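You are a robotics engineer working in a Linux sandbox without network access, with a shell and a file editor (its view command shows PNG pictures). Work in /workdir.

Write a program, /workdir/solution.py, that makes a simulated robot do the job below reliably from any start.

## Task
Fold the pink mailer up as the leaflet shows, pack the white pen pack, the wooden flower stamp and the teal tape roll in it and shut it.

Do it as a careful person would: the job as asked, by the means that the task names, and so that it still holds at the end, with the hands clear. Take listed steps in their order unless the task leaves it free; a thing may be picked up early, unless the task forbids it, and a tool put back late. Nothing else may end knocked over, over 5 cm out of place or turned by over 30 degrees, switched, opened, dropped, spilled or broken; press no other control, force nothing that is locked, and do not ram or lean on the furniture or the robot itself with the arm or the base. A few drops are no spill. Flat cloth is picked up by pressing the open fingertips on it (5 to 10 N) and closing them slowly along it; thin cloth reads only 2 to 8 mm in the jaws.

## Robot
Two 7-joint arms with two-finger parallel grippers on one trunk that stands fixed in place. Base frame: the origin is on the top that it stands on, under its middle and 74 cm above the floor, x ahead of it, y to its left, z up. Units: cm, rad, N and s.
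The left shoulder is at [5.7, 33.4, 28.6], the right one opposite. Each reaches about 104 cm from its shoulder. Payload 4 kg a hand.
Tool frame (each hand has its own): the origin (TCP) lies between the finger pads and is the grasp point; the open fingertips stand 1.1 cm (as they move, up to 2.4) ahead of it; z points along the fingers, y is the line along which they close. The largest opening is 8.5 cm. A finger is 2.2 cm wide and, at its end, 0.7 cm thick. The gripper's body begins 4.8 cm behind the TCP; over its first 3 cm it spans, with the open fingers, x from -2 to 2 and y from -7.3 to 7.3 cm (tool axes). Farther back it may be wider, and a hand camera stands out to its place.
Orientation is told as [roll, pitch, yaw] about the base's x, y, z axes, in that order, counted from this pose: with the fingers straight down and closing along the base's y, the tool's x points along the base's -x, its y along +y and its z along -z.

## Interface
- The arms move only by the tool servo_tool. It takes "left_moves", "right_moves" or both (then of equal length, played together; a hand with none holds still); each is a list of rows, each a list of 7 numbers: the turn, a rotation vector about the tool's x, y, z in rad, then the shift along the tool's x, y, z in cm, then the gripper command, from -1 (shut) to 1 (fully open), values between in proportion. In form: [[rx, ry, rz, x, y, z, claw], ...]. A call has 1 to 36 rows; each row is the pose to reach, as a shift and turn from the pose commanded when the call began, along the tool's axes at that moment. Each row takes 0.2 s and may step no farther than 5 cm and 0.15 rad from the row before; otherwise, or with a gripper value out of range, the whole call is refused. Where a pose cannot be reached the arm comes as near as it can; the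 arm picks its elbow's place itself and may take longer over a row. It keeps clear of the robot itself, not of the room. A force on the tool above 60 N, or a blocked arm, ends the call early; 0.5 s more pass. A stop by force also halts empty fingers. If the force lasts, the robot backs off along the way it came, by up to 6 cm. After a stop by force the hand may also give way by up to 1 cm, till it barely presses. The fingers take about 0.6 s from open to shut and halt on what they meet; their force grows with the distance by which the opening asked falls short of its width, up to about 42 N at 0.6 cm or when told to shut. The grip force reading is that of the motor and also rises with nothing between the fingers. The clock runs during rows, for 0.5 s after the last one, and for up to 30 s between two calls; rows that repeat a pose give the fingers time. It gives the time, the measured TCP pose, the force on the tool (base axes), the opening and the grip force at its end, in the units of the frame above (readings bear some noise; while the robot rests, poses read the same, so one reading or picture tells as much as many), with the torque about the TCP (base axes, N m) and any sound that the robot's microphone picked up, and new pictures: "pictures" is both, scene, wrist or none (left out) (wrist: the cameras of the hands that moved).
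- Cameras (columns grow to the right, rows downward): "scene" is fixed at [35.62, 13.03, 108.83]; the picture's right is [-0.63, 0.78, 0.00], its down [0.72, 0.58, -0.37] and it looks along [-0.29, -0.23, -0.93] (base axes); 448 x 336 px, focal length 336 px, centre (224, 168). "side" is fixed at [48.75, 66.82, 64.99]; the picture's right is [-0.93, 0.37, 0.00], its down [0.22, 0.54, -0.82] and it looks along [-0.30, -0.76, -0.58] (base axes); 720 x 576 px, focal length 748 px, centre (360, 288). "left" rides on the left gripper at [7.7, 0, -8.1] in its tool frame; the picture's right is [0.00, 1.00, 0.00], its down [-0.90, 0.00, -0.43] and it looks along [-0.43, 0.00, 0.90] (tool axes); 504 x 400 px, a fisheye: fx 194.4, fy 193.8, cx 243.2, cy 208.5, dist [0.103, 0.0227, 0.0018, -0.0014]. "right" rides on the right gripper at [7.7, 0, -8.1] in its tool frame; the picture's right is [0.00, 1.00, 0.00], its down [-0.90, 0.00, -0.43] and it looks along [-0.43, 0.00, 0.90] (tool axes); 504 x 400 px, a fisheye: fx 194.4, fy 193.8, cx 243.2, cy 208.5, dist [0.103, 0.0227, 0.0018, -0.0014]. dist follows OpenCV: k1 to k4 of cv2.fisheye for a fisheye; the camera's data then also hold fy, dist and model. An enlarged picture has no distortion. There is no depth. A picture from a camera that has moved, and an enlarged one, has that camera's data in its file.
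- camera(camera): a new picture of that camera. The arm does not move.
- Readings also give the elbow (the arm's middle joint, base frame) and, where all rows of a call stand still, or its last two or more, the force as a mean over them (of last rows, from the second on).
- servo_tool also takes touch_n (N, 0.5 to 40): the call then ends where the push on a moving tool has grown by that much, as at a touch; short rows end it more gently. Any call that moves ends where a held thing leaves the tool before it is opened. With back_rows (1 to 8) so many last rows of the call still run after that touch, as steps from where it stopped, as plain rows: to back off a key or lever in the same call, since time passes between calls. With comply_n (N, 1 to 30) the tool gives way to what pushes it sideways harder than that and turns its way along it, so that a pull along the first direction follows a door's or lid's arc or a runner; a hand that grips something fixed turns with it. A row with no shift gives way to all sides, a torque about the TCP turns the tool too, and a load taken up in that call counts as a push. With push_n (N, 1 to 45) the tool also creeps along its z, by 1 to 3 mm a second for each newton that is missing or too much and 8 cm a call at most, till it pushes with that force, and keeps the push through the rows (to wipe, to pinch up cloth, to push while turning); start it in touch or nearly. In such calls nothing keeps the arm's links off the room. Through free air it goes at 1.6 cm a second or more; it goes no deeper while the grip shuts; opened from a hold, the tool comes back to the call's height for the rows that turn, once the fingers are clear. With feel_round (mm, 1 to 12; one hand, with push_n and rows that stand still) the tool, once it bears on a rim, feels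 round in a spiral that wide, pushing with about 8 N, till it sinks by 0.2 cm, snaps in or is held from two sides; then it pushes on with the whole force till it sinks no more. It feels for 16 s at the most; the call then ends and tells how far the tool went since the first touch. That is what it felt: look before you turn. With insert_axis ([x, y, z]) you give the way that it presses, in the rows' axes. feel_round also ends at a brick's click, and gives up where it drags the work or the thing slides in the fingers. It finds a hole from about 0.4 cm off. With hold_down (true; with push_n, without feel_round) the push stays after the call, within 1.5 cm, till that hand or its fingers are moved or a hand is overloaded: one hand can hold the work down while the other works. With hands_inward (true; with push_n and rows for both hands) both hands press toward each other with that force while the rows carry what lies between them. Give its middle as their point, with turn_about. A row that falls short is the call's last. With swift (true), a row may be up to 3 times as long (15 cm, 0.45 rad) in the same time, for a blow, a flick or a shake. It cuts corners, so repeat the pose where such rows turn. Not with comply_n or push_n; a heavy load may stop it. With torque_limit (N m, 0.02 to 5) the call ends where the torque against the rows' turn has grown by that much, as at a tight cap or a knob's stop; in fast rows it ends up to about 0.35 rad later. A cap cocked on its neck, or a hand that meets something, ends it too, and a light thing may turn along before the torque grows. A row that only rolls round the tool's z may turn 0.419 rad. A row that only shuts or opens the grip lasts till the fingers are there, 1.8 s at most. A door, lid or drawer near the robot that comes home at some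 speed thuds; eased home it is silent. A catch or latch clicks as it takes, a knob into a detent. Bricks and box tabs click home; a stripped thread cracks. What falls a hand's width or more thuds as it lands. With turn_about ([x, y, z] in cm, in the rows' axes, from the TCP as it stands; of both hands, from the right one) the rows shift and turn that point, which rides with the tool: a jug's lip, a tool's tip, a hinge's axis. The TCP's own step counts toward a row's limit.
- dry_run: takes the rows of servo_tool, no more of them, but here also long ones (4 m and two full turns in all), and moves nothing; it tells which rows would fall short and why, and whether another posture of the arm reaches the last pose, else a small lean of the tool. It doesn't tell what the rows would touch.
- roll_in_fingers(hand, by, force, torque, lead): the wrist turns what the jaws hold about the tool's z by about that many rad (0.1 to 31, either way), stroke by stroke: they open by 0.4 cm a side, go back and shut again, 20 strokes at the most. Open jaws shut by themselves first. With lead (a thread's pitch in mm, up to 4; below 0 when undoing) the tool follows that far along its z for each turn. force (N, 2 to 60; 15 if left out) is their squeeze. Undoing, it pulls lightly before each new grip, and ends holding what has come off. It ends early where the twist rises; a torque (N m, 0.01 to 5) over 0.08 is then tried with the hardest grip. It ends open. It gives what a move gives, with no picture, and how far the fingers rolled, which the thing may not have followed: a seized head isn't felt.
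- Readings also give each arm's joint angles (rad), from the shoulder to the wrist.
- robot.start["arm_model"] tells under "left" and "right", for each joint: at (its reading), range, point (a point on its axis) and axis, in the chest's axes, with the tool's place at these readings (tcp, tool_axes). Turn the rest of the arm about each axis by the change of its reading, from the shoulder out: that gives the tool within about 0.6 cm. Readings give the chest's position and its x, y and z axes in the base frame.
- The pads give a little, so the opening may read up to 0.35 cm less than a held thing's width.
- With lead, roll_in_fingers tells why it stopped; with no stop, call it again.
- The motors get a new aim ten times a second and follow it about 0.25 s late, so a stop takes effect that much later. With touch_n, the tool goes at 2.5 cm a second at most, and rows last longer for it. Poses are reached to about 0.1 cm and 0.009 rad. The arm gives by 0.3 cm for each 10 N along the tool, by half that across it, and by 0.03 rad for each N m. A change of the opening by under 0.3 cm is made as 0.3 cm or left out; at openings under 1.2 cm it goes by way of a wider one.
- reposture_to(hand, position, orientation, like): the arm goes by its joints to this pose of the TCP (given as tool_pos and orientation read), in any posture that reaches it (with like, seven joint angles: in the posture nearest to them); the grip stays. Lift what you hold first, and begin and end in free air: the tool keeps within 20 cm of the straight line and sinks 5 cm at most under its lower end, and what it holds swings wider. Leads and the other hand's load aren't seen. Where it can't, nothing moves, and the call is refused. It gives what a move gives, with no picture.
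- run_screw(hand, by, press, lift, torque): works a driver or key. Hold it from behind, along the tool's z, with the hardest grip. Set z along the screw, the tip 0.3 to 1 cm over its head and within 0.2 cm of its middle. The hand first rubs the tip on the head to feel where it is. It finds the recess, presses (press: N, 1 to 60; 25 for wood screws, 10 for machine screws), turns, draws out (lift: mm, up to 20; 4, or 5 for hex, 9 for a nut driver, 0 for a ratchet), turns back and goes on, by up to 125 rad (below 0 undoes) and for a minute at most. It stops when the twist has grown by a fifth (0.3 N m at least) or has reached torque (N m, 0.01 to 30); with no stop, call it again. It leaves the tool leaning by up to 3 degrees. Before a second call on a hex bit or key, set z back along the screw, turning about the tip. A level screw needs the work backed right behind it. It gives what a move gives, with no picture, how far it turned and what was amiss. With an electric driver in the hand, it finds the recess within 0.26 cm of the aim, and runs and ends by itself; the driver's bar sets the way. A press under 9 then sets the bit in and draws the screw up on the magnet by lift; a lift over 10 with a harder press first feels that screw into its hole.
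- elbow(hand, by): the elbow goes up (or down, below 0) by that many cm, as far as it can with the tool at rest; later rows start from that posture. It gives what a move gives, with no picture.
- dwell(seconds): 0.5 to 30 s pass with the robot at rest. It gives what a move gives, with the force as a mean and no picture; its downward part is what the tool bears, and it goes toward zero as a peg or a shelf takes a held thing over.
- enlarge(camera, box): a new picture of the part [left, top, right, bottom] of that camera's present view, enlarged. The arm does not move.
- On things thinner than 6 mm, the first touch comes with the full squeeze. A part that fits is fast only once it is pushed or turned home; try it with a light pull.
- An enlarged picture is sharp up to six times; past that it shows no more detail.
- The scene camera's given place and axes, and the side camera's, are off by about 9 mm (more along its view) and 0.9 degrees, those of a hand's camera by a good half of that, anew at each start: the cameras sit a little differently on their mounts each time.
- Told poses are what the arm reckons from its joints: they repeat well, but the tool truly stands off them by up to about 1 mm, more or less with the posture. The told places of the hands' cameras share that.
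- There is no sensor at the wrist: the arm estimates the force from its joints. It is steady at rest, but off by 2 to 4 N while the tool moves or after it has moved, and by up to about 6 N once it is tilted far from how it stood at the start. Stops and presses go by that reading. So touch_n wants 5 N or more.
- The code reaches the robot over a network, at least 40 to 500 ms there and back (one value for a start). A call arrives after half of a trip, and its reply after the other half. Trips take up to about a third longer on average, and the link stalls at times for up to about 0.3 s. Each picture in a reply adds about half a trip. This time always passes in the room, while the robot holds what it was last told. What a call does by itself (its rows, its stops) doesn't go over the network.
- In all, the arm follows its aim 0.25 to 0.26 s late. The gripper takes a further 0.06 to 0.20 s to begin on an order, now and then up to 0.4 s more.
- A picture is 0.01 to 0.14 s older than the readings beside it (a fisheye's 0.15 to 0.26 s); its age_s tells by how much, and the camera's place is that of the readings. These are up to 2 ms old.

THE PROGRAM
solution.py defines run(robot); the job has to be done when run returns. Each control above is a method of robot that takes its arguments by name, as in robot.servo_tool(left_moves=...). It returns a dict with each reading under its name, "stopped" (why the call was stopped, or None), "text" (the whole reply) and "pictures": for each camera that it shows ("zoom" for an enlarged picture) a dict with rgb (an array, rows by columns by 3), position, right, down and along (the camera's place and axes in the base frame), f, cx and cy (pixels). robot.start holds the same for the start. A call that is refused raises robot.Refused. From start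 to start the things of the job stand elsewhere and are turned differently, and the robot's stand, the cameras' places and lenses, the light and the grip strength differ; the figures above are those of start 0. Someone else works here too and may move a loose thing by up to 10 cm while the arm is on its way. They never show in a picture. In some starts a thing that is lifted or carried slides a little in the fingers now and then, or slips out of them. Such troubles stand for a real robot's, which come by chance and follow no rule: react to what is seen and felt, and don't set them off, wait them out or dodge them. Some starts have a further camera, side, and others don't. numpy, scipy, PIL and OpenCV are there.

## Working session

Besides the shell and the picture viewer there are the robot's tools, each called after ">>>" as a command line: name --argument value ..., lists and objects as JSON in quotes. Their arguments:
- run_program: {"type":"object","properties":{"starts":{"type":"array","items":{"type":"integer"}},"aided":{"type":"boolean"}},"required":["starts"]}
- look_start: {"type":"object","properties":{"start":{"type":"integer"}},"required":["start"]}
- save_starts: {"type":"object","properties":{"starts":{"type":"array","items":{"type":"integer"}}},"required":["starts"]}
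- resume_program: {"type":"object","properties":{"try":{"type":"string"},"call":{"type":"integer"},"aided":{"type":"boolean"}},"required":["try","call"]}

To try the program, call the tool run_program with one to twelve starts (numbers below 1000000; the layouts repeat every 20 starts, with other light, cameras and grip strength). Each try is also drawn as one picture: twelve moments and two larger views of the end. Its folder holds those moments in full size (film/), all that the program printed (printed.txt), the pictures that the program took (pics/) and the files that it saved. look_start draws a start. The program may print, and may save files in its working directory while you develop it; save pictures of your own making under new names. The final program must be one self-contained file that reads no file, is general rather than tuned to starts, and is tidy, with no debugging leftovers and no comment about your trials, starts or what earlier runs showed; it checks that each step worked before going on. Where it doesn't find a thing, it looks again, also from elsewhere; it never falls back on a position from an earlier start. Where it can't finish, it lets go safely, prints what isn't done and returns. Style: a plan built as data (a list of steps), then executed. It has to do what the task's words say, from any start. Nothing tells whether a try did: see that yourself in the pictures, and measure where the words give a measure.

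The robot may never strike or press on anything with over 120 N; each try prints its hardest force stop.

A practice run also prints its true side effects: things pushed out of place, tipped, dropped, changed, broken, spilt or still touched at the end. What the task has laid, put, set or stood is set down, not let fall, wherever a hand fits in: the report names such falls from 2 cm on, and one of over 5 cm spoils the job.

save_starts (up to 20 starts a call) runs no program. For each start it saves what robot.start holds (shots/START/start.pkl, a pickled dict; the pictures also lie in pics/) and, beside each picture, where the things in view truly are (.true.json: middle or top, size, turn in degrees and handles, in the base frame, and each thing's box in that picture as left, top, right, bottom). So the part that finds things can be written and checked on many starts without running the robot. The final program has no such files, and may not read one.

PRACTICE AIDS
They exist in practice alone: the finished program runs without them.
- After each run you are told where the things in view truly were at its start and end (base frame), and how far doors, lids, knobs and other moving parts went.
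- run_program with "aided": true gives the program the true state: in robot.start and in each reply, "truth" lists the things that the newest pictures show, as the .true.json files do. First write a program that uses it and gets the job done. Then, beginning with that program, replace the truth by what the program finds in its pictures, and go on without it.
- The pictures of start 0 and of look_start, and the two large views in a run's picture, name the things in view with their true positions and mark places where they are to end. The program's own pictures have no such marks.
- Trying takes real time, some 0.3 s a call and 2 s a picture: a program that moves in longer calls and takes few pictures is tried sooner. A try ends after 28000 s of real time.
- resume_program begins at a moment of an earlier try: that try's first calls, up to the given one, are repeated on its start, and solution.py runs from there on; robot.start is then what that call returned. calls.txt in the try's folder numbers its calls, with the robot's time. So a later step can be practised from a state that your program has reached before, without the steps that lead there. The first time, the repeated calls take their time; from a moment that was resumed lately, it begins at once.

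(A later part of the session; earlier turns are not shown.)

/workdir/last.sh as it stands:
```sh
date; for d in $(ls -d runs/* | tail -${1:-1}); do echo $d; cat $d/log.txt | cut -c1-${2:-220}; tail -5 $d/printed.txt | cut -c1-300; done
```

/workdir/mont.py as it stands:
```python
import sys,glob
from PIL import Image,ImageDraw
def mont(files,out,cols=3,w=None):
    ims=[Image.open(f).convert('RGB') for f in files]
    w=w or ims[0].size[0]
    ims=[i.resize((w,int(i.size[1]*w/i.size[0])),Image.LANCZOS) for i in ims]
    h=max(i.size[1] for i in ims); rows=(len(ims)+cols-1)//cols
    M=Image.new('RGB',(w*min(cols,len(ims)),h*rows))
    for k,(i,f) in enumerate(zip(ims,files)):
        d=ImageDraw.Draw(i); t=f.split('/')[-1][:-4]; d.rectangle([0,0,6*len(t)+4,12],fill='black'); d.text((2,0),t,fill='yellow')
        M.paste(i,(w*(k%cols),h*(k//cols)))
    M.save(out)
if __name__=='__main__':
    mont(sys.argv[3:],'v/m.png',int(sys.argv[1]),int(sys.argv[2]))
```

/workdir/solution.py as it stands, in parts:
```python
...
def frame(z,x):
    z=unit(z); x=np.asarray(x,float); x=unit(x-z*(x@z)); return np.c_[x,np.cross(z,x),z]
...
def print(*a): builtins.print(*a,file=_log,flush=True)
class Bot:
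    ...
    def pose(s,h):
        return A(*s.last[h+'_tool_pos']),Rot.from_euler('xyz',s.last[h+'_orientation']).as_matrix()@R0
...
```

View /workdir/v/m.png

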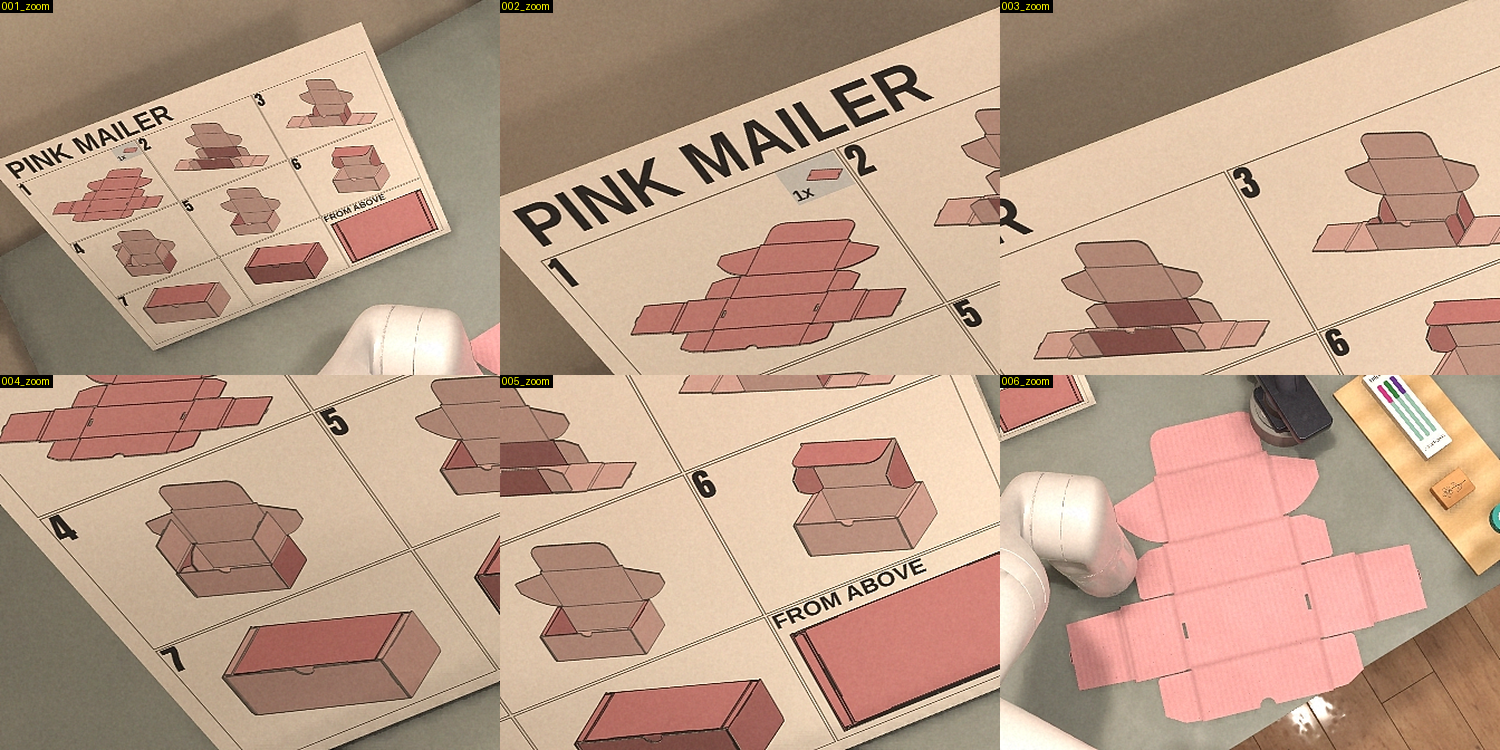

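View /workdir/v/r.png

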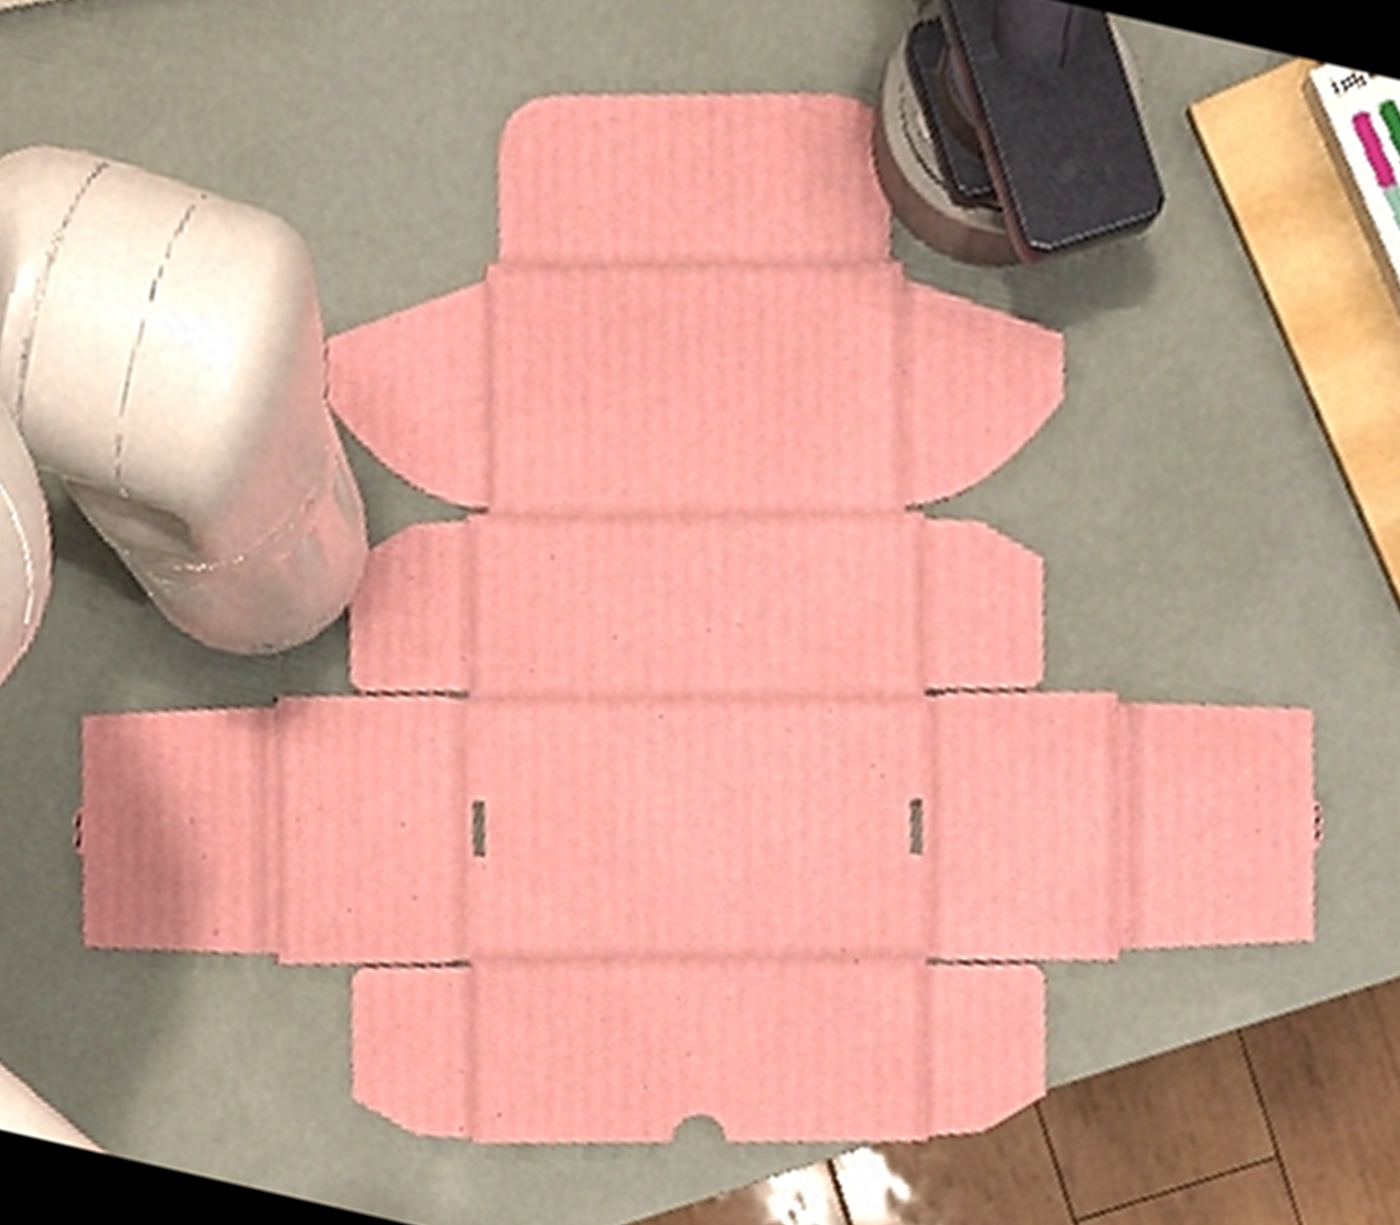

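```bash
mkdir -p /workdir/src && cd /workdir && cat > src/a_core.py <<'E'
"""Fold the pink mailer, pack the pen pack, the stamp and the tape roll in it, and shut it.

Lengths are in cm and angles in degrees. The mailer's own frame has its origin on the table under
the middle of its floor, u along the floor's long side, v toward the lid and z up.
"""
from collections import namedtuple

import cv2
import numpy as np
from scipy import ndimage, optimize
from scipy.spatial.transform import Rotation

# ---------------------------------------------------------------- geometry

X, Y, Z = np.eye(3)
HANDS = ("left", "right")
DOWN = np.diag([-1.0, 1.0, -1.0])
FULL = 8.5
Pose = namedtuple("Pose", "p R gap")


class Failed(Exception):
    """A step could not be done."""


def vec(*a):
    return np.array(a, float)


def unit(v):
    return np.asarray(v, float) / np.linalg.norm(v)


def sin(a):
    return np.sin(np.radians(a))


def cos(a):
    return np.cos(np.radians(a))


def wrap(a):
    return (a + 180) % 360 - 180


def azimuth(v):
    return np.degrees(np.arctan2(v[1], v[0]))


def turn(rotvec):
    """The rotation matrix of a rotation vector in degrees."""
    return cv2.Rodrigues(np.radians(np.asarray(rotvec, float)))[0]


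def tool(camera, lean_u=0.0, lean_v=0.0):
    """Tool axes with the camera toward that azimuth and the hand leaning toward +u and +v."""
    return turn(vec(-lean_v, lean_u, 0)) @ turn(Z * (camera + 180)) @ DOWN


def tool_angles(R):
    """The inverse of tool()."""
    up = -R[:, 2]
    lean = up[:2] * np.degrees(np.arccos(np.clip(up[2], -1, 1))) / max(np.hypot(*up[:2]), 1e-9)
    return vec(azimuth(turn(vec(lean[1], -lean[0], 0)) @ R[:, 0]), *lean)


def reach(gap):
    """How far the fingertips stand ahead of the TCP at this opening."""
    return float(np.interp(gap, [0, 2, 4, 6, 7.5, FULL], [2.4, 2.38, 2.2, 1.85, 1.45, 1.1]))


# ---------------------------------------------------------------- arms


class Arms:
    """Moves the hands through poses given in the base frame."""

    def __init__(self, robot):
        self.robot = robot
        self.last = robot.start
        self.aim = {hand: self.measured(hand) for hand in HANDS}
        chest = vec(*self.last["chest position"])
        self.shoulder = {"left": chest + vec(5.7, 33.4, 0), "right": chest + vec(5.7, -33.4, 0)}

    def call(self, name, **arguments):
        reply = getattr(self.robot, name)(**arguments)
        if "left_tool_pos" in reply:
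            self.last = reply
        return reply

    def measured(self, hand):
        R = Rotation.from_euler("xyz", self.last[hand + "_orientation"]).as_matrix() @ DOWN
        gap = float(np.clip(self.last[hand + "_gripper_width"], 0, FULL))
        return Pose(vec(*self.last[hand + "_tool_pos"]), R, gap)

    def force(self, hand):
        return vec(*self.last[hand + "_wrist_force"])

    def move(self, paths, step=4.0, twist=8.0, **options):
        """Run each hand through its list of poses, in rows of at most that shift and turn.

        Returns why the move was cut short, or None.
        """
        rows = {hand: [] for hand in paths}
        now = dict(self.aim)
        for k in range(max(map(len, paths.values()))):
            goal = {hand: path[min(k, len(path) - 1)] for hand, path in paths.items()}
            spin = {h: Rotation.from_matrix(now[h].R.T @ goal[h].R).as_rotvec(degrees=True) for h in goal}
            need = max(max(np.linalg.norm(goal[h].p - now[h].p) / step, np.linalg.norm(spin[h]) / twist) for h in goal)
            for t in np.linspace(0, 1, max(int(np.ceil(need)), 1) + 1)[1:]:
                for h, g in goal.items():
                    rows[h].append(Pose(now[h].p + t * (g.p - now[h].p), now[h].R @ turn(t * spin[h]), g.gap))
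            now.update(goal)
        for first in range(0, max(map(len, rows.values())), 36):
            part = {hand: rows[hand][first:first + 36] for hand in rows}
            moves = {hand + "_moves": [self.row(self.aim[hand], pose) for pose in part[hand]] for hand in part}
            reply = self.call("servo_tool", **moves, **options)
            why = reply["stopped"] or ("out of reach" if "out of reach" in reply["text"] else None)
            for hand, poses in part.items():
                self.aim[hand] = poses[-1]
                if why or "push_n" in options:
                    self.aim[hand] = self.measured(hand)._replace(gap=poses[-1].gap)
            if why:
                return why
        return None

    @staticmethod
    def row(start, pose):
        spin = Rotation.from_matrix(start.R.T @ pose.R).as_rotvec()
        return [*map(float, spin), *map(float, start.R.T @ (pose.p - start.p)), 2 * pose.gap / FULL - 1]

    def route(self, hand, start, goal, count):
        """Poses from start to goal that turn the wrist the way round that its joint allows."""
        a, b = tool_angles(start.R), tool_angles(goal.R)
        out_a, out_b = (azimuth(q.p - 31 * q.R[:, 2] - self.shoulder[hand]) for q in (start, goal))
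        b[0] = a[0] + wrap(b[0] - out_b) - wrap(a[0] - out_a) + wrap(out_b - out_a)
        return [Pose(start.p + t * (goal.p - start.p), tool(*(a + t * (b - a))), goal.gap)
                for t in np.linspace(0, 1, count + 1)[1:]], np.linalg.norm(b - a)

    def travel(self, goals, height=0.0):
        """Take empty hands through free air: up to that height, across, and down to the goals."""
        ends = {}
        for hand, goal in goals.items():
            ends[hand] = [q._replace(p=vec(*q.p[:2], max(q.p[2], height))) for q in (self.aim[hand], goal)]
        count = max(max(self.route(h, a, b, 1)[1] / 19, np.linalg.norm(b.p - a.p) / 7.5) for h, (a, b) in ends.items())
        paths = {h: [a, *self.route(h, a, b, int(count) + 1)[0], goals[h]] for h, (a, b) in ends.items()}
        return self.move(paths, step=8.0, twist=22.0, swift=True)

    def wait(self, seconds):
        self.call("dwell", seconds=seconds)
E
cat > src/z_dev.py <<'E'


# ================================================================ DEV ONLY
import time as _time, traceback as _tb
np.set_printoptions(suppress=True, precision=2, linewidth=220)
_log = open('log.txt', 'w')
def log(*a): print(*a, file=_log, flush=True)
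class Dev:
    T = {}; fresh = {}; n = 0; job = None; verbose = True; tag = ''
    @classmethod
    def upd(c, r):
        t = r.get('truth')
        if t:
            if isinstance(t, dict): t = t['things']
            c.fresh = {th['name']: th for th in t}; c.T.update(c.fresh)
    @classmethod
    def box(c):
        m = c.T['pink mailer']; a = m['yaw']; est = []
        for k, off in (('front wall', 180), ('back wall', 0)):
            if 'pink mailer ' + k in c.fresh:
                a2 = azimuth(c.fresh['pink mailer ' + k]['axis']); est.append((a2 - a + 90) % 180 - 90)
        if est: a += .6 * np.mean(est)
        return vec(*m['centre'][:2], a)
    @classmethod
    def angles(c):
        return ' '.join(f"{''.join(w[0] for w in k.split()[2:])}={v['now']:.0f}" for k, v in sorted(c.fresh.items()) if 'now' in v and abs(v['now']) > 1.5)
_call = Arms.call
def _dev_call(self, name, **kw):
    Dev.n += 1; r = _call(self, name, **kw); Dev.upd(r)
    j = Dev.job
    if name in ('servo_tool', 'dwell') and j is not None and j.place is not None and (Dev.verbose or r['stopped'] or 'out of reach' in r['text']):
        s = f"#{Dev.n} {r['time_s']:.0f}s"
        for h in HANDS:
            if h + '_moves' in kw or name == 'dwell':
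                q = self.measured(h); M = turn(Z * j.place[2]); p = M.T @ (q.p + reach(q.gap) * q.R[:, 2] - vec(*j.place[:2], 0)); F = M.T @ self.force(h)
                s += f" {h[0].upper()}({p[0]:.1f},{p[1]:.1f},{p[2]:.1f}|{q.gap:.1f}) F({F[0]:.0f},{F[1]:.0f},{F[2]:.0f})"
        if 'pink mailer' in Dev.fresh:
            d = Dev.box() - j.place; d[:2] = (turn(Z * j.place[2]).T @ vec(*d[:2], 0))[:2]
            s += f" d({d[0]:.1f},{d[1]:.1f},{d[2]:.0f}|{Dev.T['pink mailer']['tilt']})"
            a = Dev.angles().split(); old = getattr(Dev, 'old', []); Dev.old = a
            s += ' ' + ' '.join([x for x in a if x not in old] + [x.split('=')[0] + '-' for x in old if x.split('=')[0] not in [y.split('=')[0] for y in a]])
        ex = [l for l in r['text'].split('\n') if not l.startswith(('left_', 'right_', 'time_s', 'chest', 'left joints', 'right joints'))]
        if ex: s += ' >> ' + ' | '.join(ex)[:130]
        log(s)
    return r
Arms.call = _dev_call
def snap(job, cam='side'):
    if cam in job.arms.robot.start.get('pictures', {}) or True:
        try: job.arms.call('camera', camera=cam)
        except Exception as e: log('snap', e)
def zoom(job, cam='side', half=20, z=6):
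    try:
        c = Dev.cams.get(cam) or job.arms.call('camera', camera=cam)['pictures'][cam]; Dev.cams[cam] = c
        d = vec(*job.place[:2], z) - c['position']; k = c['f'] / (d @ c['along']); x, y = c['cx'] + k * (d @ c['right']), c['cy'] + k * (d @ c['down'])
        H, W = c['rgb'].shape[:2]
        job.arms.call('enlarge', camera=cam, box=[int(max(0, x - k * half)), int(max(0, y - k * half * .8)), int(min(W, x + k * half)), int(min(H, y + k * half * .8))])
    except Exception as e: log('zoom', e)
Dev.cams = {}
E
cat > src/m_job.py <<'E'


# ---------------------------------------------------------------- the job

OTHER = {"left": "right", "right": "left"}
NAIL = vec(-1.1, 0, 0)


def polar(hinge, outward, angle, radius, behind=0.0):
    """A point on a panel folded by that angle, that far from its hinge and behind its middle plane."""
    return (hinge + outward * (radius * cos(angle) + behind * sin(angle))
            + Z * (radius * sin(angle) - behind * cos(angle)))


class Job:
    def __init__(self, robot):
        self.arms = Arms(robot)
        self.place = None

    def at(self, point, R, gap=0.0, spot=(0, 0, 0), place=None):
        """The pose that puts a spot of the hand, counted from between its fingertips, on a point of the mailer."""
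        x, y, yaw = self.place if place is None else place
        M = turn(Z * yaw)
        return Pose(vec(x, y, 0) + M @ (vec(*point) - R @ (vec(*spot) + Z * reach(gap))), M @ R, gap)

    def where(self, hand, spot=(0, 0, 0)):
        q = self.arms.measured(hand)
        return turn(-Z * self.place[2]) @ (q.p + q.R @ (vec(*spot) + Z * reach(q.gap)) - vec(*self.place[:2], 0))

    def go(self, hand, *poses, **options):
        return self.arms.move({hand: list(poses)}, **options)

    def rise(self, hand, by, gap=None):
        q = self.arms.aim[hand]
        self.go(hand, Pose(q.p + Z * by, q.R, q.gap if gap is None else gap))

    def locate(self):
        if 'pink mailer' not in Dev.fresh: self.arms.call('camera', camera='side')
        self.place = Dev.box(); log('  place', self.place)

    def press(self, u, v, R, depth=0.6, place=None, gap=FULL):
        """The pose at which the open fingertips bear on the flat card there."""
        low = 1.1 * abs(R[2, 0]) + (gap / 2 + 0.7) * abs(R[2, 1])
        return self.at((u, v, 0.3 + low - depth), R, gap, place=place)

    def slide(self, goal, u=0.0, v=-1.0):
        goal = vec(*goal)
        R = tool(270)
        self.arms.travel({"left": self.press(u, v, R, -3)}, 14)
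        self.go("left", self.press(u, v, R, -0.4), self.press(u, v, R, 0.2), self.press(u, v, R, 0.5))
        way = [self.place + t * (goal - self.place) for t in np.linspace(0, 1, 9)]
        self.go("left", *[self.press(u, v, R, 0.5, p) for p in way], step=2.0, twist=5.0)
        self.rise("left", 3)
        self.locate()

    def hold(self, hand, u, v, R, depth=0.7, gap=FULL):
        self.go(hand, *[self.press(u, v, R, d, gap=gap) for d in (-2, -0.4, 0.2, depth)])

    def back_wall(self):
        hinge, R, Rh = vec(-4, 5.15, 0.15), tool(90), tool(270, 0, -25)
        self.arms.travel({"left": self.at(polar(hinge, Y, 0, 25.2) + 4 * Z, R, 0, NAIL)}, 12)
        self.arms.travel({"right": self.press(-3, -3.6, Rh, -3)}, 10)
        self.hold("right", -3, -3.6, Rh)
        on = lambda a, r, R=R, behind=0.15: self.at(polar(hinge, Y, a, r, behind), R, 0, NAIL)
        self.go("left", on(1.5, 25.2), on(0, 25.2), on(0, 24.6))
        self.go("left", on(0, 24.2), on(0, 23.9), on(0, 23.7))
        self.go("left", on(1, 23.7), on(3, 23.6), on(7, 23.4), on(14, 23))
        self.go("left", on(25, 22.6), on(35, 22.3), on(45, 22))
        zoom(self, half=30)
        self.go("left", on(55, 21.5), on(65, 21, tool(90, 0, 5)), on(80, 20, tool(90, 0, 15)))
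        self.go("left", on(90, 18, tool(90, 0, 20)), on(95, 14, tool(90, 0, 25)), step=2)
        zoom(self, half=30)
        R = tool(90, 0, 30)
        self.go("left", on(97, 10, R), on(100, 6.0, R), step=1.5)
        self.go("left", on(115, 6.0, R), on(130, 6.0, R))
        self.go("left", on(140, 6.0, R))
        self.go("left", on(146, 6.0, R))
        self.go("left", on(152, 6.0, R))
        zoom(self)
        self.arms.wait(6)
        self.go("left", on(130, 6.0, R), on(100, 6.0, R), on(70, 6.5, tool(90, 0, 40)))
        self.go("left", self.at((-4, 17, 8), tool(90, 0, 20)), self.at((-4, 22, 24), tool(90)))
        self.rise("right", 2)
        zoom(self)
        self.locate()

    def pry(self, hand, hinge, outward, length, R, top=45):
        """Raise a flat panel by its free edge: the fingertip presses on the edge and follows its arc."""
        on = lambda a, r, dz=0.0: self.at(polar(hinge, outward, a, r, 0.15) + Z * dz, R, 0, NAIL)
        self.go(hand, on(0, length + .9, 3), on(0, length + .9, 0.6), on(0, length + .9), on(0, length + .5))
        self.go(hand, on(0, length - .6), step=0.1, touch_n=5)
        r = (self.where(hand, NAIL) - hinge) @ outward - 0.45
        self.go(hand, *[on(a, r) for a in (0, 0, 1, 2, 4, 6, 9, 12, 16, 20, 25, 30, 37, top)])
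        return r

    def front_wall(self):
        hinge, R, Rh = vec(-3.5, -5.15, 0.15), tool(270), tool(270, 0, -8)
        self.arms.travel({"right": self.at(polar(hinge, -Y, 0, 8.1) + 4 * Z, R, 0, NAIL)})
        self.arms.travel({"left": self.press(5, 2.6, Rh, -8)._replace(p=self.press(5, -1, Rh, -8).p)}, 30)
        self.hold("left", 5, 2.6, Rh)
        self.locate()
        r = self.pry("right", hinge, -Y, 7.25, R, 50)
        on = lambda a, r, R: self.at(polar(hinge, -Y, a, r, 0.15), R, 0, NAIL)
        R2 = tool(270, 0, -30)
        self.go("right", on(38, r + 2, R), on(15, 8.4, R2), on(8.5, 8, R2))
        self.go("right", on(10, 7.2, R2), on(14, 6.8, R2), on(20, 6.5, R2), on(35, 6.2, R2), on(50, 6, R2))
        self.go("right", *[on(a, 6, R2) for a in (70, 90, 110, 130)])
        self.go("right", on(140, 6, R2))
        self.go("right", on(146, 6, R2))
        self.go("right", on(152, 6, R2))
        zoom(self)
        self.arms.wait(6)
        self.go("right", *[on(a, 6, R2) for a in (130, 110, 90, 70)], on(55, 9, R2))
        self.rise("left", 1)
        zoom(self)
E
cat > src/zz_run.py <<'E'
def run(robot):
    Dev.upd(robot.start); t0 = _time.time()
    j = Job(robot); Dev.job = j
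    try:
        j.locate()
        j.arms.travel({"right": Pose(vec(42, -32, 22), tool(0), FULL)})
        j.slide((25.5, -17.5, 82))
        snap(j)
        j.back_wall()
        j.front_wall()
    except Exception: log(_tb.format_exc())
    log('real', _time.time() - t0)
E
cat > build.sh <<'E'
cat src/a_core.py $(ls src/[b-y]_*.py) src/z_dev.py src/zz_run.py > solution.py && python3 -c "import ast;ast.parse(open('solution.py').read())"
E
sh build.sh && python3 - <<'E'
import os;os.chdir('/tmp')
exec(open('/workdir/src/a_core.py').read())
print(tool(180).round(2),tool(90,0,30).round(2),tool_angles(tool(77,12,-30)))
E
```

```text
[[-1.  0.  0.]
 [ 0.  1.  0.]
 [ 0.  0. -1.]] [[ 0.    1.    0.  ]
 [ 0.87 -0.   -0.5 ]
 [-0.5   0.   -0.87]] [ 77.  12. -30.]
```

>>> run_program --starts '[0,7]' --aided true

```text
start 0: the program ran to its end; ended at 73 s after 46 calls; force stops 0; side effects: none; picture: runs/012_start0/film.png
truly, at the start (base frame, cm): pink mailer middle [10.1, -16.1, 0.2], turned 94.0 degrees; white pen pack middle [5.1, 19.5, 1.8], turned 92.0 degrees; pink mailer inside top [9.7, -16.2, 0.3], turned 94.0 degrees; wooden flower stamp middle [18.0, 17.9, 1.8], turned -178.0 degrees; teal tape roll middle [25.5, 21.7, 1.7], turned 92.0 degrees; pink mailer front wall middle [18.8, -15.5, 0.2], turned to -0.0 degrees (shut 90.0, open 0.0); pink mailer right front ear middle [17.9, -4.3, 0.2], turned to -0.0 degrees (shut 90.0, open 0.0); pink mailer left front ear middle [19.5, -26.8, 0.2], turned to -0.0 degrees (shut 90.0, open 0.0)
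truly, at the end (base frame, cm): pink mailer middle [18.8, -16.9, 0.2], turned 89.0 degrees; white pen pack middle [5.1, 19.5, 1.8], turned 92.0 degrees; pink mailer inside top [18.4, -16.9, 0.3], turned 89.0 degrees; wooden flower stamp middle [18.0, 17.9, 1.8], turned -178.0 degrees; teal tape roll middle [25.5, 21.7, 1.7], turned 92.0 degrees; pink mailer right outer wall middle [19.0, -3.9, 0.2], turned to 0.0 degrees (shut 90.0, open 0.0); pink mailer back wall middle [10.0, -16.8, 0.2], turned to 0.0 degrees (shut 90.0, open 0.0); pink mailer right back ear middle [10.4, -5.5, 0.2], turned to 0.0 degrees (shut 90.0, open 0.0); pink mailer front wall middle [27.6, -17.0, 0.2], turned to 1.2 degrees (shut 90.0, open 0.0); pink mailer right wall top middle [19.1, 0.1, 0.2], turned to 0.0 degrees (shut 90.0, open 0.0); pink mailer right front ear middle [27.7, -5.8, 0.2], turned to 0.5 degrees (shut 90.0, open 0.0); pink mailer left front ear middle [27.3, -28.3, 0.2], turned to 0.1 degrees (shut 90.0, open 0.0); pink mailer right inner wall middle [19.2, 4.0, 0.2], turned to -0.0 degrees (shut 90.0, open 0.0); pink mailer lid middle [1.4, -16.6, 0.2], turned to -0.0 degrees (shut 90.0, open 0.0); pink mailer right lid wing middle [1.7, -5.8, 0.2], turned to 0.0 degrees (shut 90.0, open 0.0); pink mailer left back ear middle [10.0, -28.0, 0.2], turned to 0.7 degrees (shut 90.0, open 0.0)
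truly, parts that move: pink mailer front wall turns from 90 (shut) to 0 (open) degrees: -0 at the start, -0 to 1.2 on the way, 1.2 at the end; pink mailer right front ear turns from 90 (shut) to 0 (open) degrees: -0 at the start, -0 to 0.6 on the way, 0.5 at the end; pink mailer left front ear turns from 90 (shut) to 0 (open) degrees: -0 at the start, -0 to 0.1 on the way, 0.1 at the end; pink mailer left wall top turns from 90 (shut) to 0 (open) degrees: 0 at the start, 0 to 0 on the way, 0 at the end; pink mailer left inner wall turns from 90 (shut) to 0 (open) degrees: 0 at the start, 0 to 0 on the way, -0 at the end; pink mailer left outer wall turns from 90 (shut) to 0 (open) degrees: -0 at the start, -0 to -0 on the way, 0 at the end; pink mailer back wall turns from 90 (shut) to 0 (open) degrees: -0 at the start, -0 to -0 on the way, 0 at the end; pink mailer right outer wall turns from 90 (shut) to 0 (open) degrees: -0 at the start, -0 to 0.1 on the way, 0 at the end

start 7: the program ran to its end; ended at 91 s after 46 calls; force stops 0; side effects: none; picture: runs/012_start7/film.png
truly, at the start (base frame, cm): pink mailer middle [22.4, -19.7, 0.2], turned 72.0 degrees; white pen pack middle [9.0, 14.7, 1.8], turned 95.0 degrees; pink mailer inside top [22.0, -19.5, 0.3], turned 72.0 degrees; wooden flower stamp middle [21.9, 14.0, 1.8], turned -175.0 degrees; teal tape roll middle [29.3, 18.2, 1.7], turned 95.0 degrees; pink mailer right inner wall middle [28.6, 0.2, 0.2], turned to 0.0 degrees (shut 90.0, open 0.0); pink mailer right wall top middle [27.5, -3.5, 0.2], turned to 0.0 degrees (shut 90.0, open 0.0); pink mailer front wall middle [30.7, -22.3, 0.2], turned to -0.0 degrees (shut 90.0, open 0.0); pink mailer right front ear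 middle [34.0, -11.5, 0.2], turned to -0.0 degrees (shut 90.0, open 0.0); pink mailer right outer wall middle [26.3, -7.3, 0.2], turned to -0.0 degrees (shut 90.0, open 0.0); pink mailer left front ear middle [27.2, -33.0, 0.2], turned to -0.0 degrees (shut 90.0, open 0.0); order board middle [17.0, 15.5, 0.5], turned 95.0 degrees; pink mailer right back ear middle [17.5, -6.3, 0.2], turned to 0.0 degrees (shut 90.0, open 0.0); pink mailer left outer wall middle [18.4, -32.1, 0.2], turned to -0.0 degrees (shut 90.0, open 0.0); pink mailer left wall top middle [17.2, -35.9, 0.2], turned to 0.0 degrees (shut 90.0, open 0.0)
truly, at the end (base frame, cm): pink mailer middle [23.4, -18.6, 0.2], turned 76.0 degrees; white pen pack middle [9.0, 14.7, 1.8], turned 95.0 degrees; pink mailer inside top [23.1, -18.5, 0.3], turned 76.0 degrees; wooden flower stamp middle [21.9, 14.0, 1.8], turned -175.0 degrees; teal tape roll middle [29.3, 18.2, 1.7], turned 95.0 degrees; pink mailer front wall middle [31.9, -20.8, 0.2], turned to 0.0 degrees (shut 90.0, open 0.0); pink mailer left front ear middle [29.0, -31.7, 0.2], turned to 0.1 degrees (shut 90.0, open 0.0); pink mailer right front ear middle [34.6, -9.8, 0.2], turned to 0.0 degrees (shut 90.0, open 0.0); pink mailer left outer wall middle [20.2, -31.2, 0.2], turned to 0.0 degrees (shut 90.0, open 0.0); pink mailer left wall top middle [19.2, -35.0, 0.2], turned to -0.0 degrees (shut 90.0, open 0.0); pink mailer right outer wall middle [26.7, -6.0, 0.2], turned to -0.0 degrees (shut 90.0, open 0.0); pink mailer left inner wall middle [18.2, -38.8, 0.2], turned to -0.0 degrees (shut 90.0, open 0.0); pink mailer back wall middle [14.9, -16.4, 0.2], turned to -0.0 degrees (shut 90.0, open 0.0); pink mailer left back ear middle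 [12.3, -27.4, 0.2], turned to 0.0 degrees (shut 90.0, open 0.0); pink mailer right wall top middle [27.7, -2.1, 0.2], turned to 0.0 degrees (shut 90.0, open 0.0); pink mailer right back ear middle [17.9, -5.5, 0.2], turned to 0.0 degrees (shut 90.0, open 0.0)
truly, parts that move: pink mailer right inner wall turns from 90 (shut) to 0 (open) degrees: 0 at the start, 0 to 0 on the way, 0 at the end; pink mailer right wall top turns from 90 (shut) to 0 (open) degrees: 0 at the start, 0 to 0 on the way, 0 at the end; pink mailer front wall turns from 90 (shut) to 0 (open) degrees: -0 at the start, -0 to 0.3 on the way, 0 at the end; pink mailer right front ear turns from 90 (shut) to 0 (open) degrees: -0 at the start, -0 to -0 on the way, 0 at the end; pink mailer right outer wall turns from 90 (shut) to 0 (open) degrees: -0 at the start, -0 to -0 on the way, -0 at the end; pink mailer left front ear turns from 90 (shut) to 0 (open) degrees: -0 at the start, -0 to 0.1 on the way, 0.1 at the end; pink mailer right back ear turns from 90 (shut) to 0 (open) degrees: 0 at the start, 0 to 0.1 on the way, 0 at the end; pink mailer left outer wall turns from 90 (shut) to 0 (open) degrees: -0 at the start, -0 to 0.2 on the way, 0 at the end
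```

```bash
cd /workdir && sh last.sh 2 200
```

```text
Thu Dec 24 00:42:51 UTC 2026
runs/012_start0
  place [ 10.1 -16.1  94. ]
#1 4s R(-18.1,-30.7,20.9|8.5) F(-2,0,1) d(0.0,0.0,0|0) 
#2 8s L(0.0,-1.0,3.3|8.5) F(-0,-1,0) d(0.0,0.0,0|0) 
#3 10s L(-0.1,-0.9,0.3|8.5) F(1,1,10) d(0.0,0.0,0|0) 
#4 12s L(-2.8,-16.0,0.2|8.5) F(0,3,7) d(-1.4,-9.0,-4|0) 
#5 13s L(-2.7,-16.2,2.8|8.5) F(-1,1,-1) d(-1.4,-9.1,-4|0)  >> stopped in row 1 (left hand): the held thing left the tool; the commanded pose is now the measured one
  place [ 19.3 -16.9  90. ]
#7 16s L(-2.1,9.0,9.6|0.0) F(0,0,1) d(0.0,0.0,0|0)  >> left hand out of reach, approached as far as the arm can: row 7 (row 7: the arm would meet the other arm; short by 3.2 cm and 0.24
#8 18s R(-3.0,-3.8,3.6|8.5) F(-2,-0,1) d(0.0,0.0,0|0) 
#9 20s R(-3.0,-3.7,0.6|8.5) F(-1,0,23) d(0.0,0.0,0|0) 
#10 21s L(-2.2,9.4,9.5|0.0) F(0,-0,-1) d(0.0,0.0,0|0)  >> left hand out of reach, approached as far as the arm can: row 1 (row 1: the arm would meet the other arm; short by 1.4 cm and 0.10
#11 22s L(-2.2,9.4,9.5|0.0) F(0,-1,-1) d(0.0,0.0,0|0)  >> left hand out of reach, approached as far as the arm can: row 1 (row 1: the arm would meet the other arm; short by 1.8 cm and 0.14
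#12 22s L(-2.1,9.4,9.5|0.0) F(0,-0,-1) d(0.0,0.0,0|0)  >> left hand out of reach, approached as far as the arm can: row 1 (row 1: the arm would meet the other arm; short by 1.7 cm and 0.14
#13 23s L(-2.1,9.4,9.5|0.0) F(0,-0,-1) d(0.0,0.0,0|0)  >> left hand out of reach, approached as far as the arm can: row 1 (row 1: the arm would meet the other arm; short by 1.3 cm and 0.14
#16 25s L(-2.1,9.4,9.5|0.0) F(0,-1,-1) d(0.0,0.0,0|0)  >> left hand out of reach, approached as far as the arm can: row 1 (row 1: the arm would meet the other arm; short by 1.0 cm and 0.14
#17 26s L(-2.1,9.4,9.5|0.0) F(0,-0,-1) d(0.0,0.0,0|0)  >> left hand out of reach, approached as far as the arm can: row 1 (row 1: the arm would meet the other arm; short by 0.7 cm and 0.14
#19 27s L(-2.1,9.4,9.5|0.0) F(0,-0,-1) d(0.0,0.0,0|0)  >> left hand out of reach, approached as far as the arm can: row 1 (row 1: the arm would meet the other arm; short by 0.3 cm and 0.14
#20 28s L(-2.1,9.4,9.5|0.0) F(0,-1,-1) d(0.0,0.0,0|0)  >> left hand out of reach, approached as far as the arm can: row 1 (row 1: the arm would meet the other arm; short by 0.5 cm and 0.14
#21 29s L(-2.1,9.4,9.5|0.0) F(0,-1,-1) d(0.0,0.0,0|0)  >> left hand out of reach, approached as far as the arm can: row 1 (row 1: the arm would meet the other arm; short by 0.7 cm and 0.14
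#22 30s L(-2.1,9.4,9.5|0.0) F(0,-0,-1) d(0.0,0.0,0|0)  >> left hand out of reach, approached as far as the arm can: row 1 (row 1: the arm would meet the other arm; short by 0.8 cm and 0.14
#23 30s L(-2.1,9.4,9.5|0.0) F(0,-1,-1) d(0.0,0.0,0|0)  >> left hand out of reach, approached as far as the arm can: row 1 (row 1: the arm would meet the other arm; short by 0.8 cm and 0.14
#25 37s L(-2.1,9.4,9.5|0.0) F(0,-0,-1) R(-3.0,-3.7,0.6|8.5) F(-1,0,22) d(0.0,0.0,0|0) 
#26 38s L(-2.1,9.4,9.5|0.0) F(0,-0,-1) d(0.0,0.0,0|0)  >> left hand out of reach, approached as far as the arm can: row 1 (row 1: the arm would meet the other arm; short by 0.6 cm and 0.14
#27 39s L(-2.1,9.4,9.5|0.0) F(0,-0,-1) d(0.0,0.0,0|0)  >> left hand out of reach, approached as far as the arm can: row 1 (row 1: the arm would meet the other arm; short by 0.7 cm and 0.14
#28 40s R(-3.1,-3.7,1.9|8.5) F(-1,0,-0) d(0.0,0.0,0|0) 
  place [ 19.3 -16.9  90. ]
#30 43s R(-3.6,-14.4,4.0|0.0) F(-1,1,0) d(0.0,0.0,0|0) 
#31 43s L(-2.1,9.4,11.1|0.0) F(-0,0,-0) d(0.0,0.0,0|0)  >> left hand out of reach, approached as far as the arm can: row 1 (row 1: the arm would meet the other arm; short by 4.4 cm and 0.0 
#32 47s L(5.0,2.6,0.4|8.5) F(3,1,13) d(0.0,0.0,0|0) 
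  place [ 19.3 -16.9  90. ]
#33 49s R(-3.5,-14.1,-0.0|0.0) F(-1,-1,1) d(0.0,0.0,0|0) 
#34 52s R(-3.5,-13.4,0.0|0.0) F(-1,-0,1) d(-0.0,0.1,-0|0)  >> stopped in row 11 (right hand): the force on the tool changed by as much as was asked; the commanded pose now lies on the row's li
#35 56s R(-3.5,-10.8,5.2|0.0) F(-2,0,0) d(-0.0,0.5,-1|0) 
#36 57s R(-3.5,-14.1,0.6|0.0) F(-0,1,2) d(-0.0,0.4,-1|0) 
#37 59s R(-3.5,-10.1,4.1|0.0) F(-1,0,0) d(-0.0,0.4,-1|0) 
#38 61s R(-3.6,-2.4,4.3|0.0) F(-2,1,1) d(-0.0,0.4,-1|0) 
#39 62s R(-3.5,-1.6,3.5|0.0) F(-1,-1,1) d(-0.0,0.4,-1|0) 
#40 62s R(-3.6,-1.2,3.1|0.0) F(-1,1,1) d(-0.0,0.4,-1|0) 
#41 63s R(-3.6,-0.9,2.6|0.0) F(-2,2,1) d(-0.0,0.4,-1|0) 
#43 70s L(4.9,2.6,0.4|8.5) F(1,1,2) R(-3.6,-0.9,2.6|0.0) F(-2,2,1) d(-0.0,0.4,-1|0) 
#44 72s R(-3.5,-11.4,6.8|0.0) F(-0,1,1) d(-0.0,0.4,-1|0) 
#45 73s L(5.0,2.6,1.4|8.5) F(-0,-0,-1) d(-0.0,0.5,-1|0) 
real 183.94632172584534
runs/012_start7
  place [ 22.4  -19.7   72.28]
#1 4s R(-5.8,-22.4,20.9|8.5) F(2,0,1) d(0.0,0.0,0|0) 
#2 8s L(-0.1,-1.0,3.3|8.5) F(0,2,1) d(0.0,0.0,0|0) 
#3 10s L(-0.1,-1.0,0.2|8.5) F(0,2,11) d(0.0,0.0,0|0) 
#4 12s L(2.9,-3.2,0.2|8.5) F(-3,4,6) d(1.3,-1.6,4|0) 
#5 14s L(3.2,-3.3,2.8|8.5) F(-0,0,0) d(1.3,-1.6,4|0) 
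  place [ 24.3  -18.9   76.06]
#7 18s L(-4.0,31.5,4.1|0.0) F(-2,1,0) d(0.0,0.0,0|0) 
#8 20s R(-3.0,-3.6,3.8|8.5) F(2,4,1) d(0.0,0.0,0|0) 
#9 22s R(-3.1,-3.6,0.7|8.5) F(1,4,20) d(0.0,0.0,0|0) 
#10 24s L(-4.0,30.8,-0.0|0.0) F(-0,2,2) d(0.0,0.0,0|0) 
#11 25s L(-4.0,30.2,-0.0|0.0) F(-1,6,1) d(0.0,0.0,0|0) 
#12 27s L(-4.0,29.2,5.6|0.0) F(2,9,2) d(0.0,-0.1,0|0) bw=4 l=10 tf=8
#13 29s L(-4.0,21.9,15.6|0.0) F(-1,-1,0) d(0.0,-0.2,0|0) l=6 bw- tf-
#16 32s L(-4.0,9.9,19.6|0.0) F(1,2,0) d(0.0,-0.2,0|0) l-
#17 34s L(-4.0,5.1,13.6|0.0) F(-0,2,2) d(0.0,-0.2,0|0) l=6
#19 36s L(-4.1,5.2,5.5|0.0) F(-0,2,1) d(0.0,-0.2,0|0) 
#20 38s L(-4.1,2.3,4.3|0.0) F(-0,3,1) d(0.0,-0.2,0|0) 
#21 39s L(-4.1,1.6,3.6|0.0) F(0,3,1) d(0.0,-0.2,0|0) 
#22 40s L(-4.0,1.2,3.0|0.0) F(-2,3,3) d(0.0,-0.2,0|0) 
#23 41s L(-4.0,0.9,2.6|0.0) F(-0,3,1) d(0.0,-0.2,0|0) 
#25 49s L(-4.0,0.9,2.6|0.0) F(-0,3,1) R(-3.1,-3.7,0.7|8.5) F(2,3,22) d(0.0,-0.2,0|0) 
#26 51s L(-4.0,8.3,5.5|0.0) F(-1,3,-0) d(0.0,-0.2,0|0) 
#27 54s L(-4.0,22.1,24.0|0.0) F(0,0,0) d(0.0,-0.2,0|0) l-
#28 55s R(-3.0,-3.6,2.0|8.5) F(2,1,2) d(0.0,-0.2,0|0) 
  place [ 24.5  -18.9   76.06]
#30 58s R(-3.5,-14.3,4.2|0.0) F(1,-0,-0) d(0.0,0.0,0|0) 
#31 60s L(-1.3,15.1,28.9|8.5) F(-1,0,1) d(0.0,0.0,0|0)  >> left hand out of reach, approached as far as the arm can: row 5 (row 5: the arm would meet the other arm; short by 2.4 cm and 0.29
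#32 61s L(-1.3,15.2,28.9|8.5) F(-1,1,1) d(0.0,0.0,0|0)  >> left hand out of reach, approached as far as the arm can: row 1 (row 1: the arm would meet the other arm; short by 1.9 cm and 0.14
  place [ 24.5  -18.9   76.06]
#33 62s R(-3.6,-14.0,-0.0|0.0) F(0,1,2) d(0.0,0.0,0|0) 
#34 66s R(-3.5,-12.9,0.0|0.0) F(1,-2,1) d(0.0,0.6,0|0) 
#35 70s R(-3.6,-10.4,4.8|0.0) F(1,1,0) d(0.0,1.1,-0|0) 
#36 72s R(-3.6,-14.1,0.7|0.0) F(1,1,2) d(0.0,1.1,-0|0) 
#37 74s R(-3.6,-10.1,4.1|0.0) F(2,4,3) d(0.0,1.1,-0|0) 
#38 76s R(-3.5,-2.3,4.3|0.0) F(1,3,2) d(0.0,1.1,-0|0) 
#39 77s R(-3.6,-1.6,3.6|0.0) F(1,2,3) d(0.0,1.1,-0|0) 
#40 78s R(-3.5,-1.2,3.1|0.0) F(0,4,3) d(0.0,1.1,-0|0) 
#41 80s R(-3.6,-0.9,2.6|0.0) F(2,3,1) d(0.0,1.1,-0|0) l=7
#43 87s L(-1.3,15.2,28.9|8.5) F(-1,1,1) R(-3.6,-0.9,2.6|0.0) F(2,3,1) d(0.0,1.1,-0|0) l-
#44 89s R(-3.6,-11.4,6.9|0.0) F(3,3,-0) d(0.0,1.1,-0|0) 
#45 90s L(-1.3,15.1,29.9|8.5) F(-1,-0,-1) d(0.0,1.1,-0|0) 
real 192.33825707435608
```

```bash
cd /workdir && ls runs/012_start7/pics runs/012_start7/film && python3 mont.py 3 520 runs/012_start7/pics/0*_zoom.png runs/012_start0/pics/00[1-9]_side.png
```

```text
runs/012_start7/film:
00_0s.png
01_8s.png
02_20s.png
03_27s.png
04_34s.png
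05_39s.png
06_54s.png
07_60s.png
08_66s.png
09_72s.png
10_87s.png
11_91s.png

runs/012_start7/pics:
000_left.json
000_left.png
000_right.json
000_right.png
000_scene.json
000_scene.png
000_side.json
000_side.png
008_side.json
008_side.png
018_side.json
018_side.png
019_zoom.json
019_zoom.png
023_zoom.json
023_zoom.png
030_zoom.json
030_zoom.png
037_zoom.json
037_zoom.png
054_zoom.json
054_zoom.png
059_zoom.json
059_zoom.png
```

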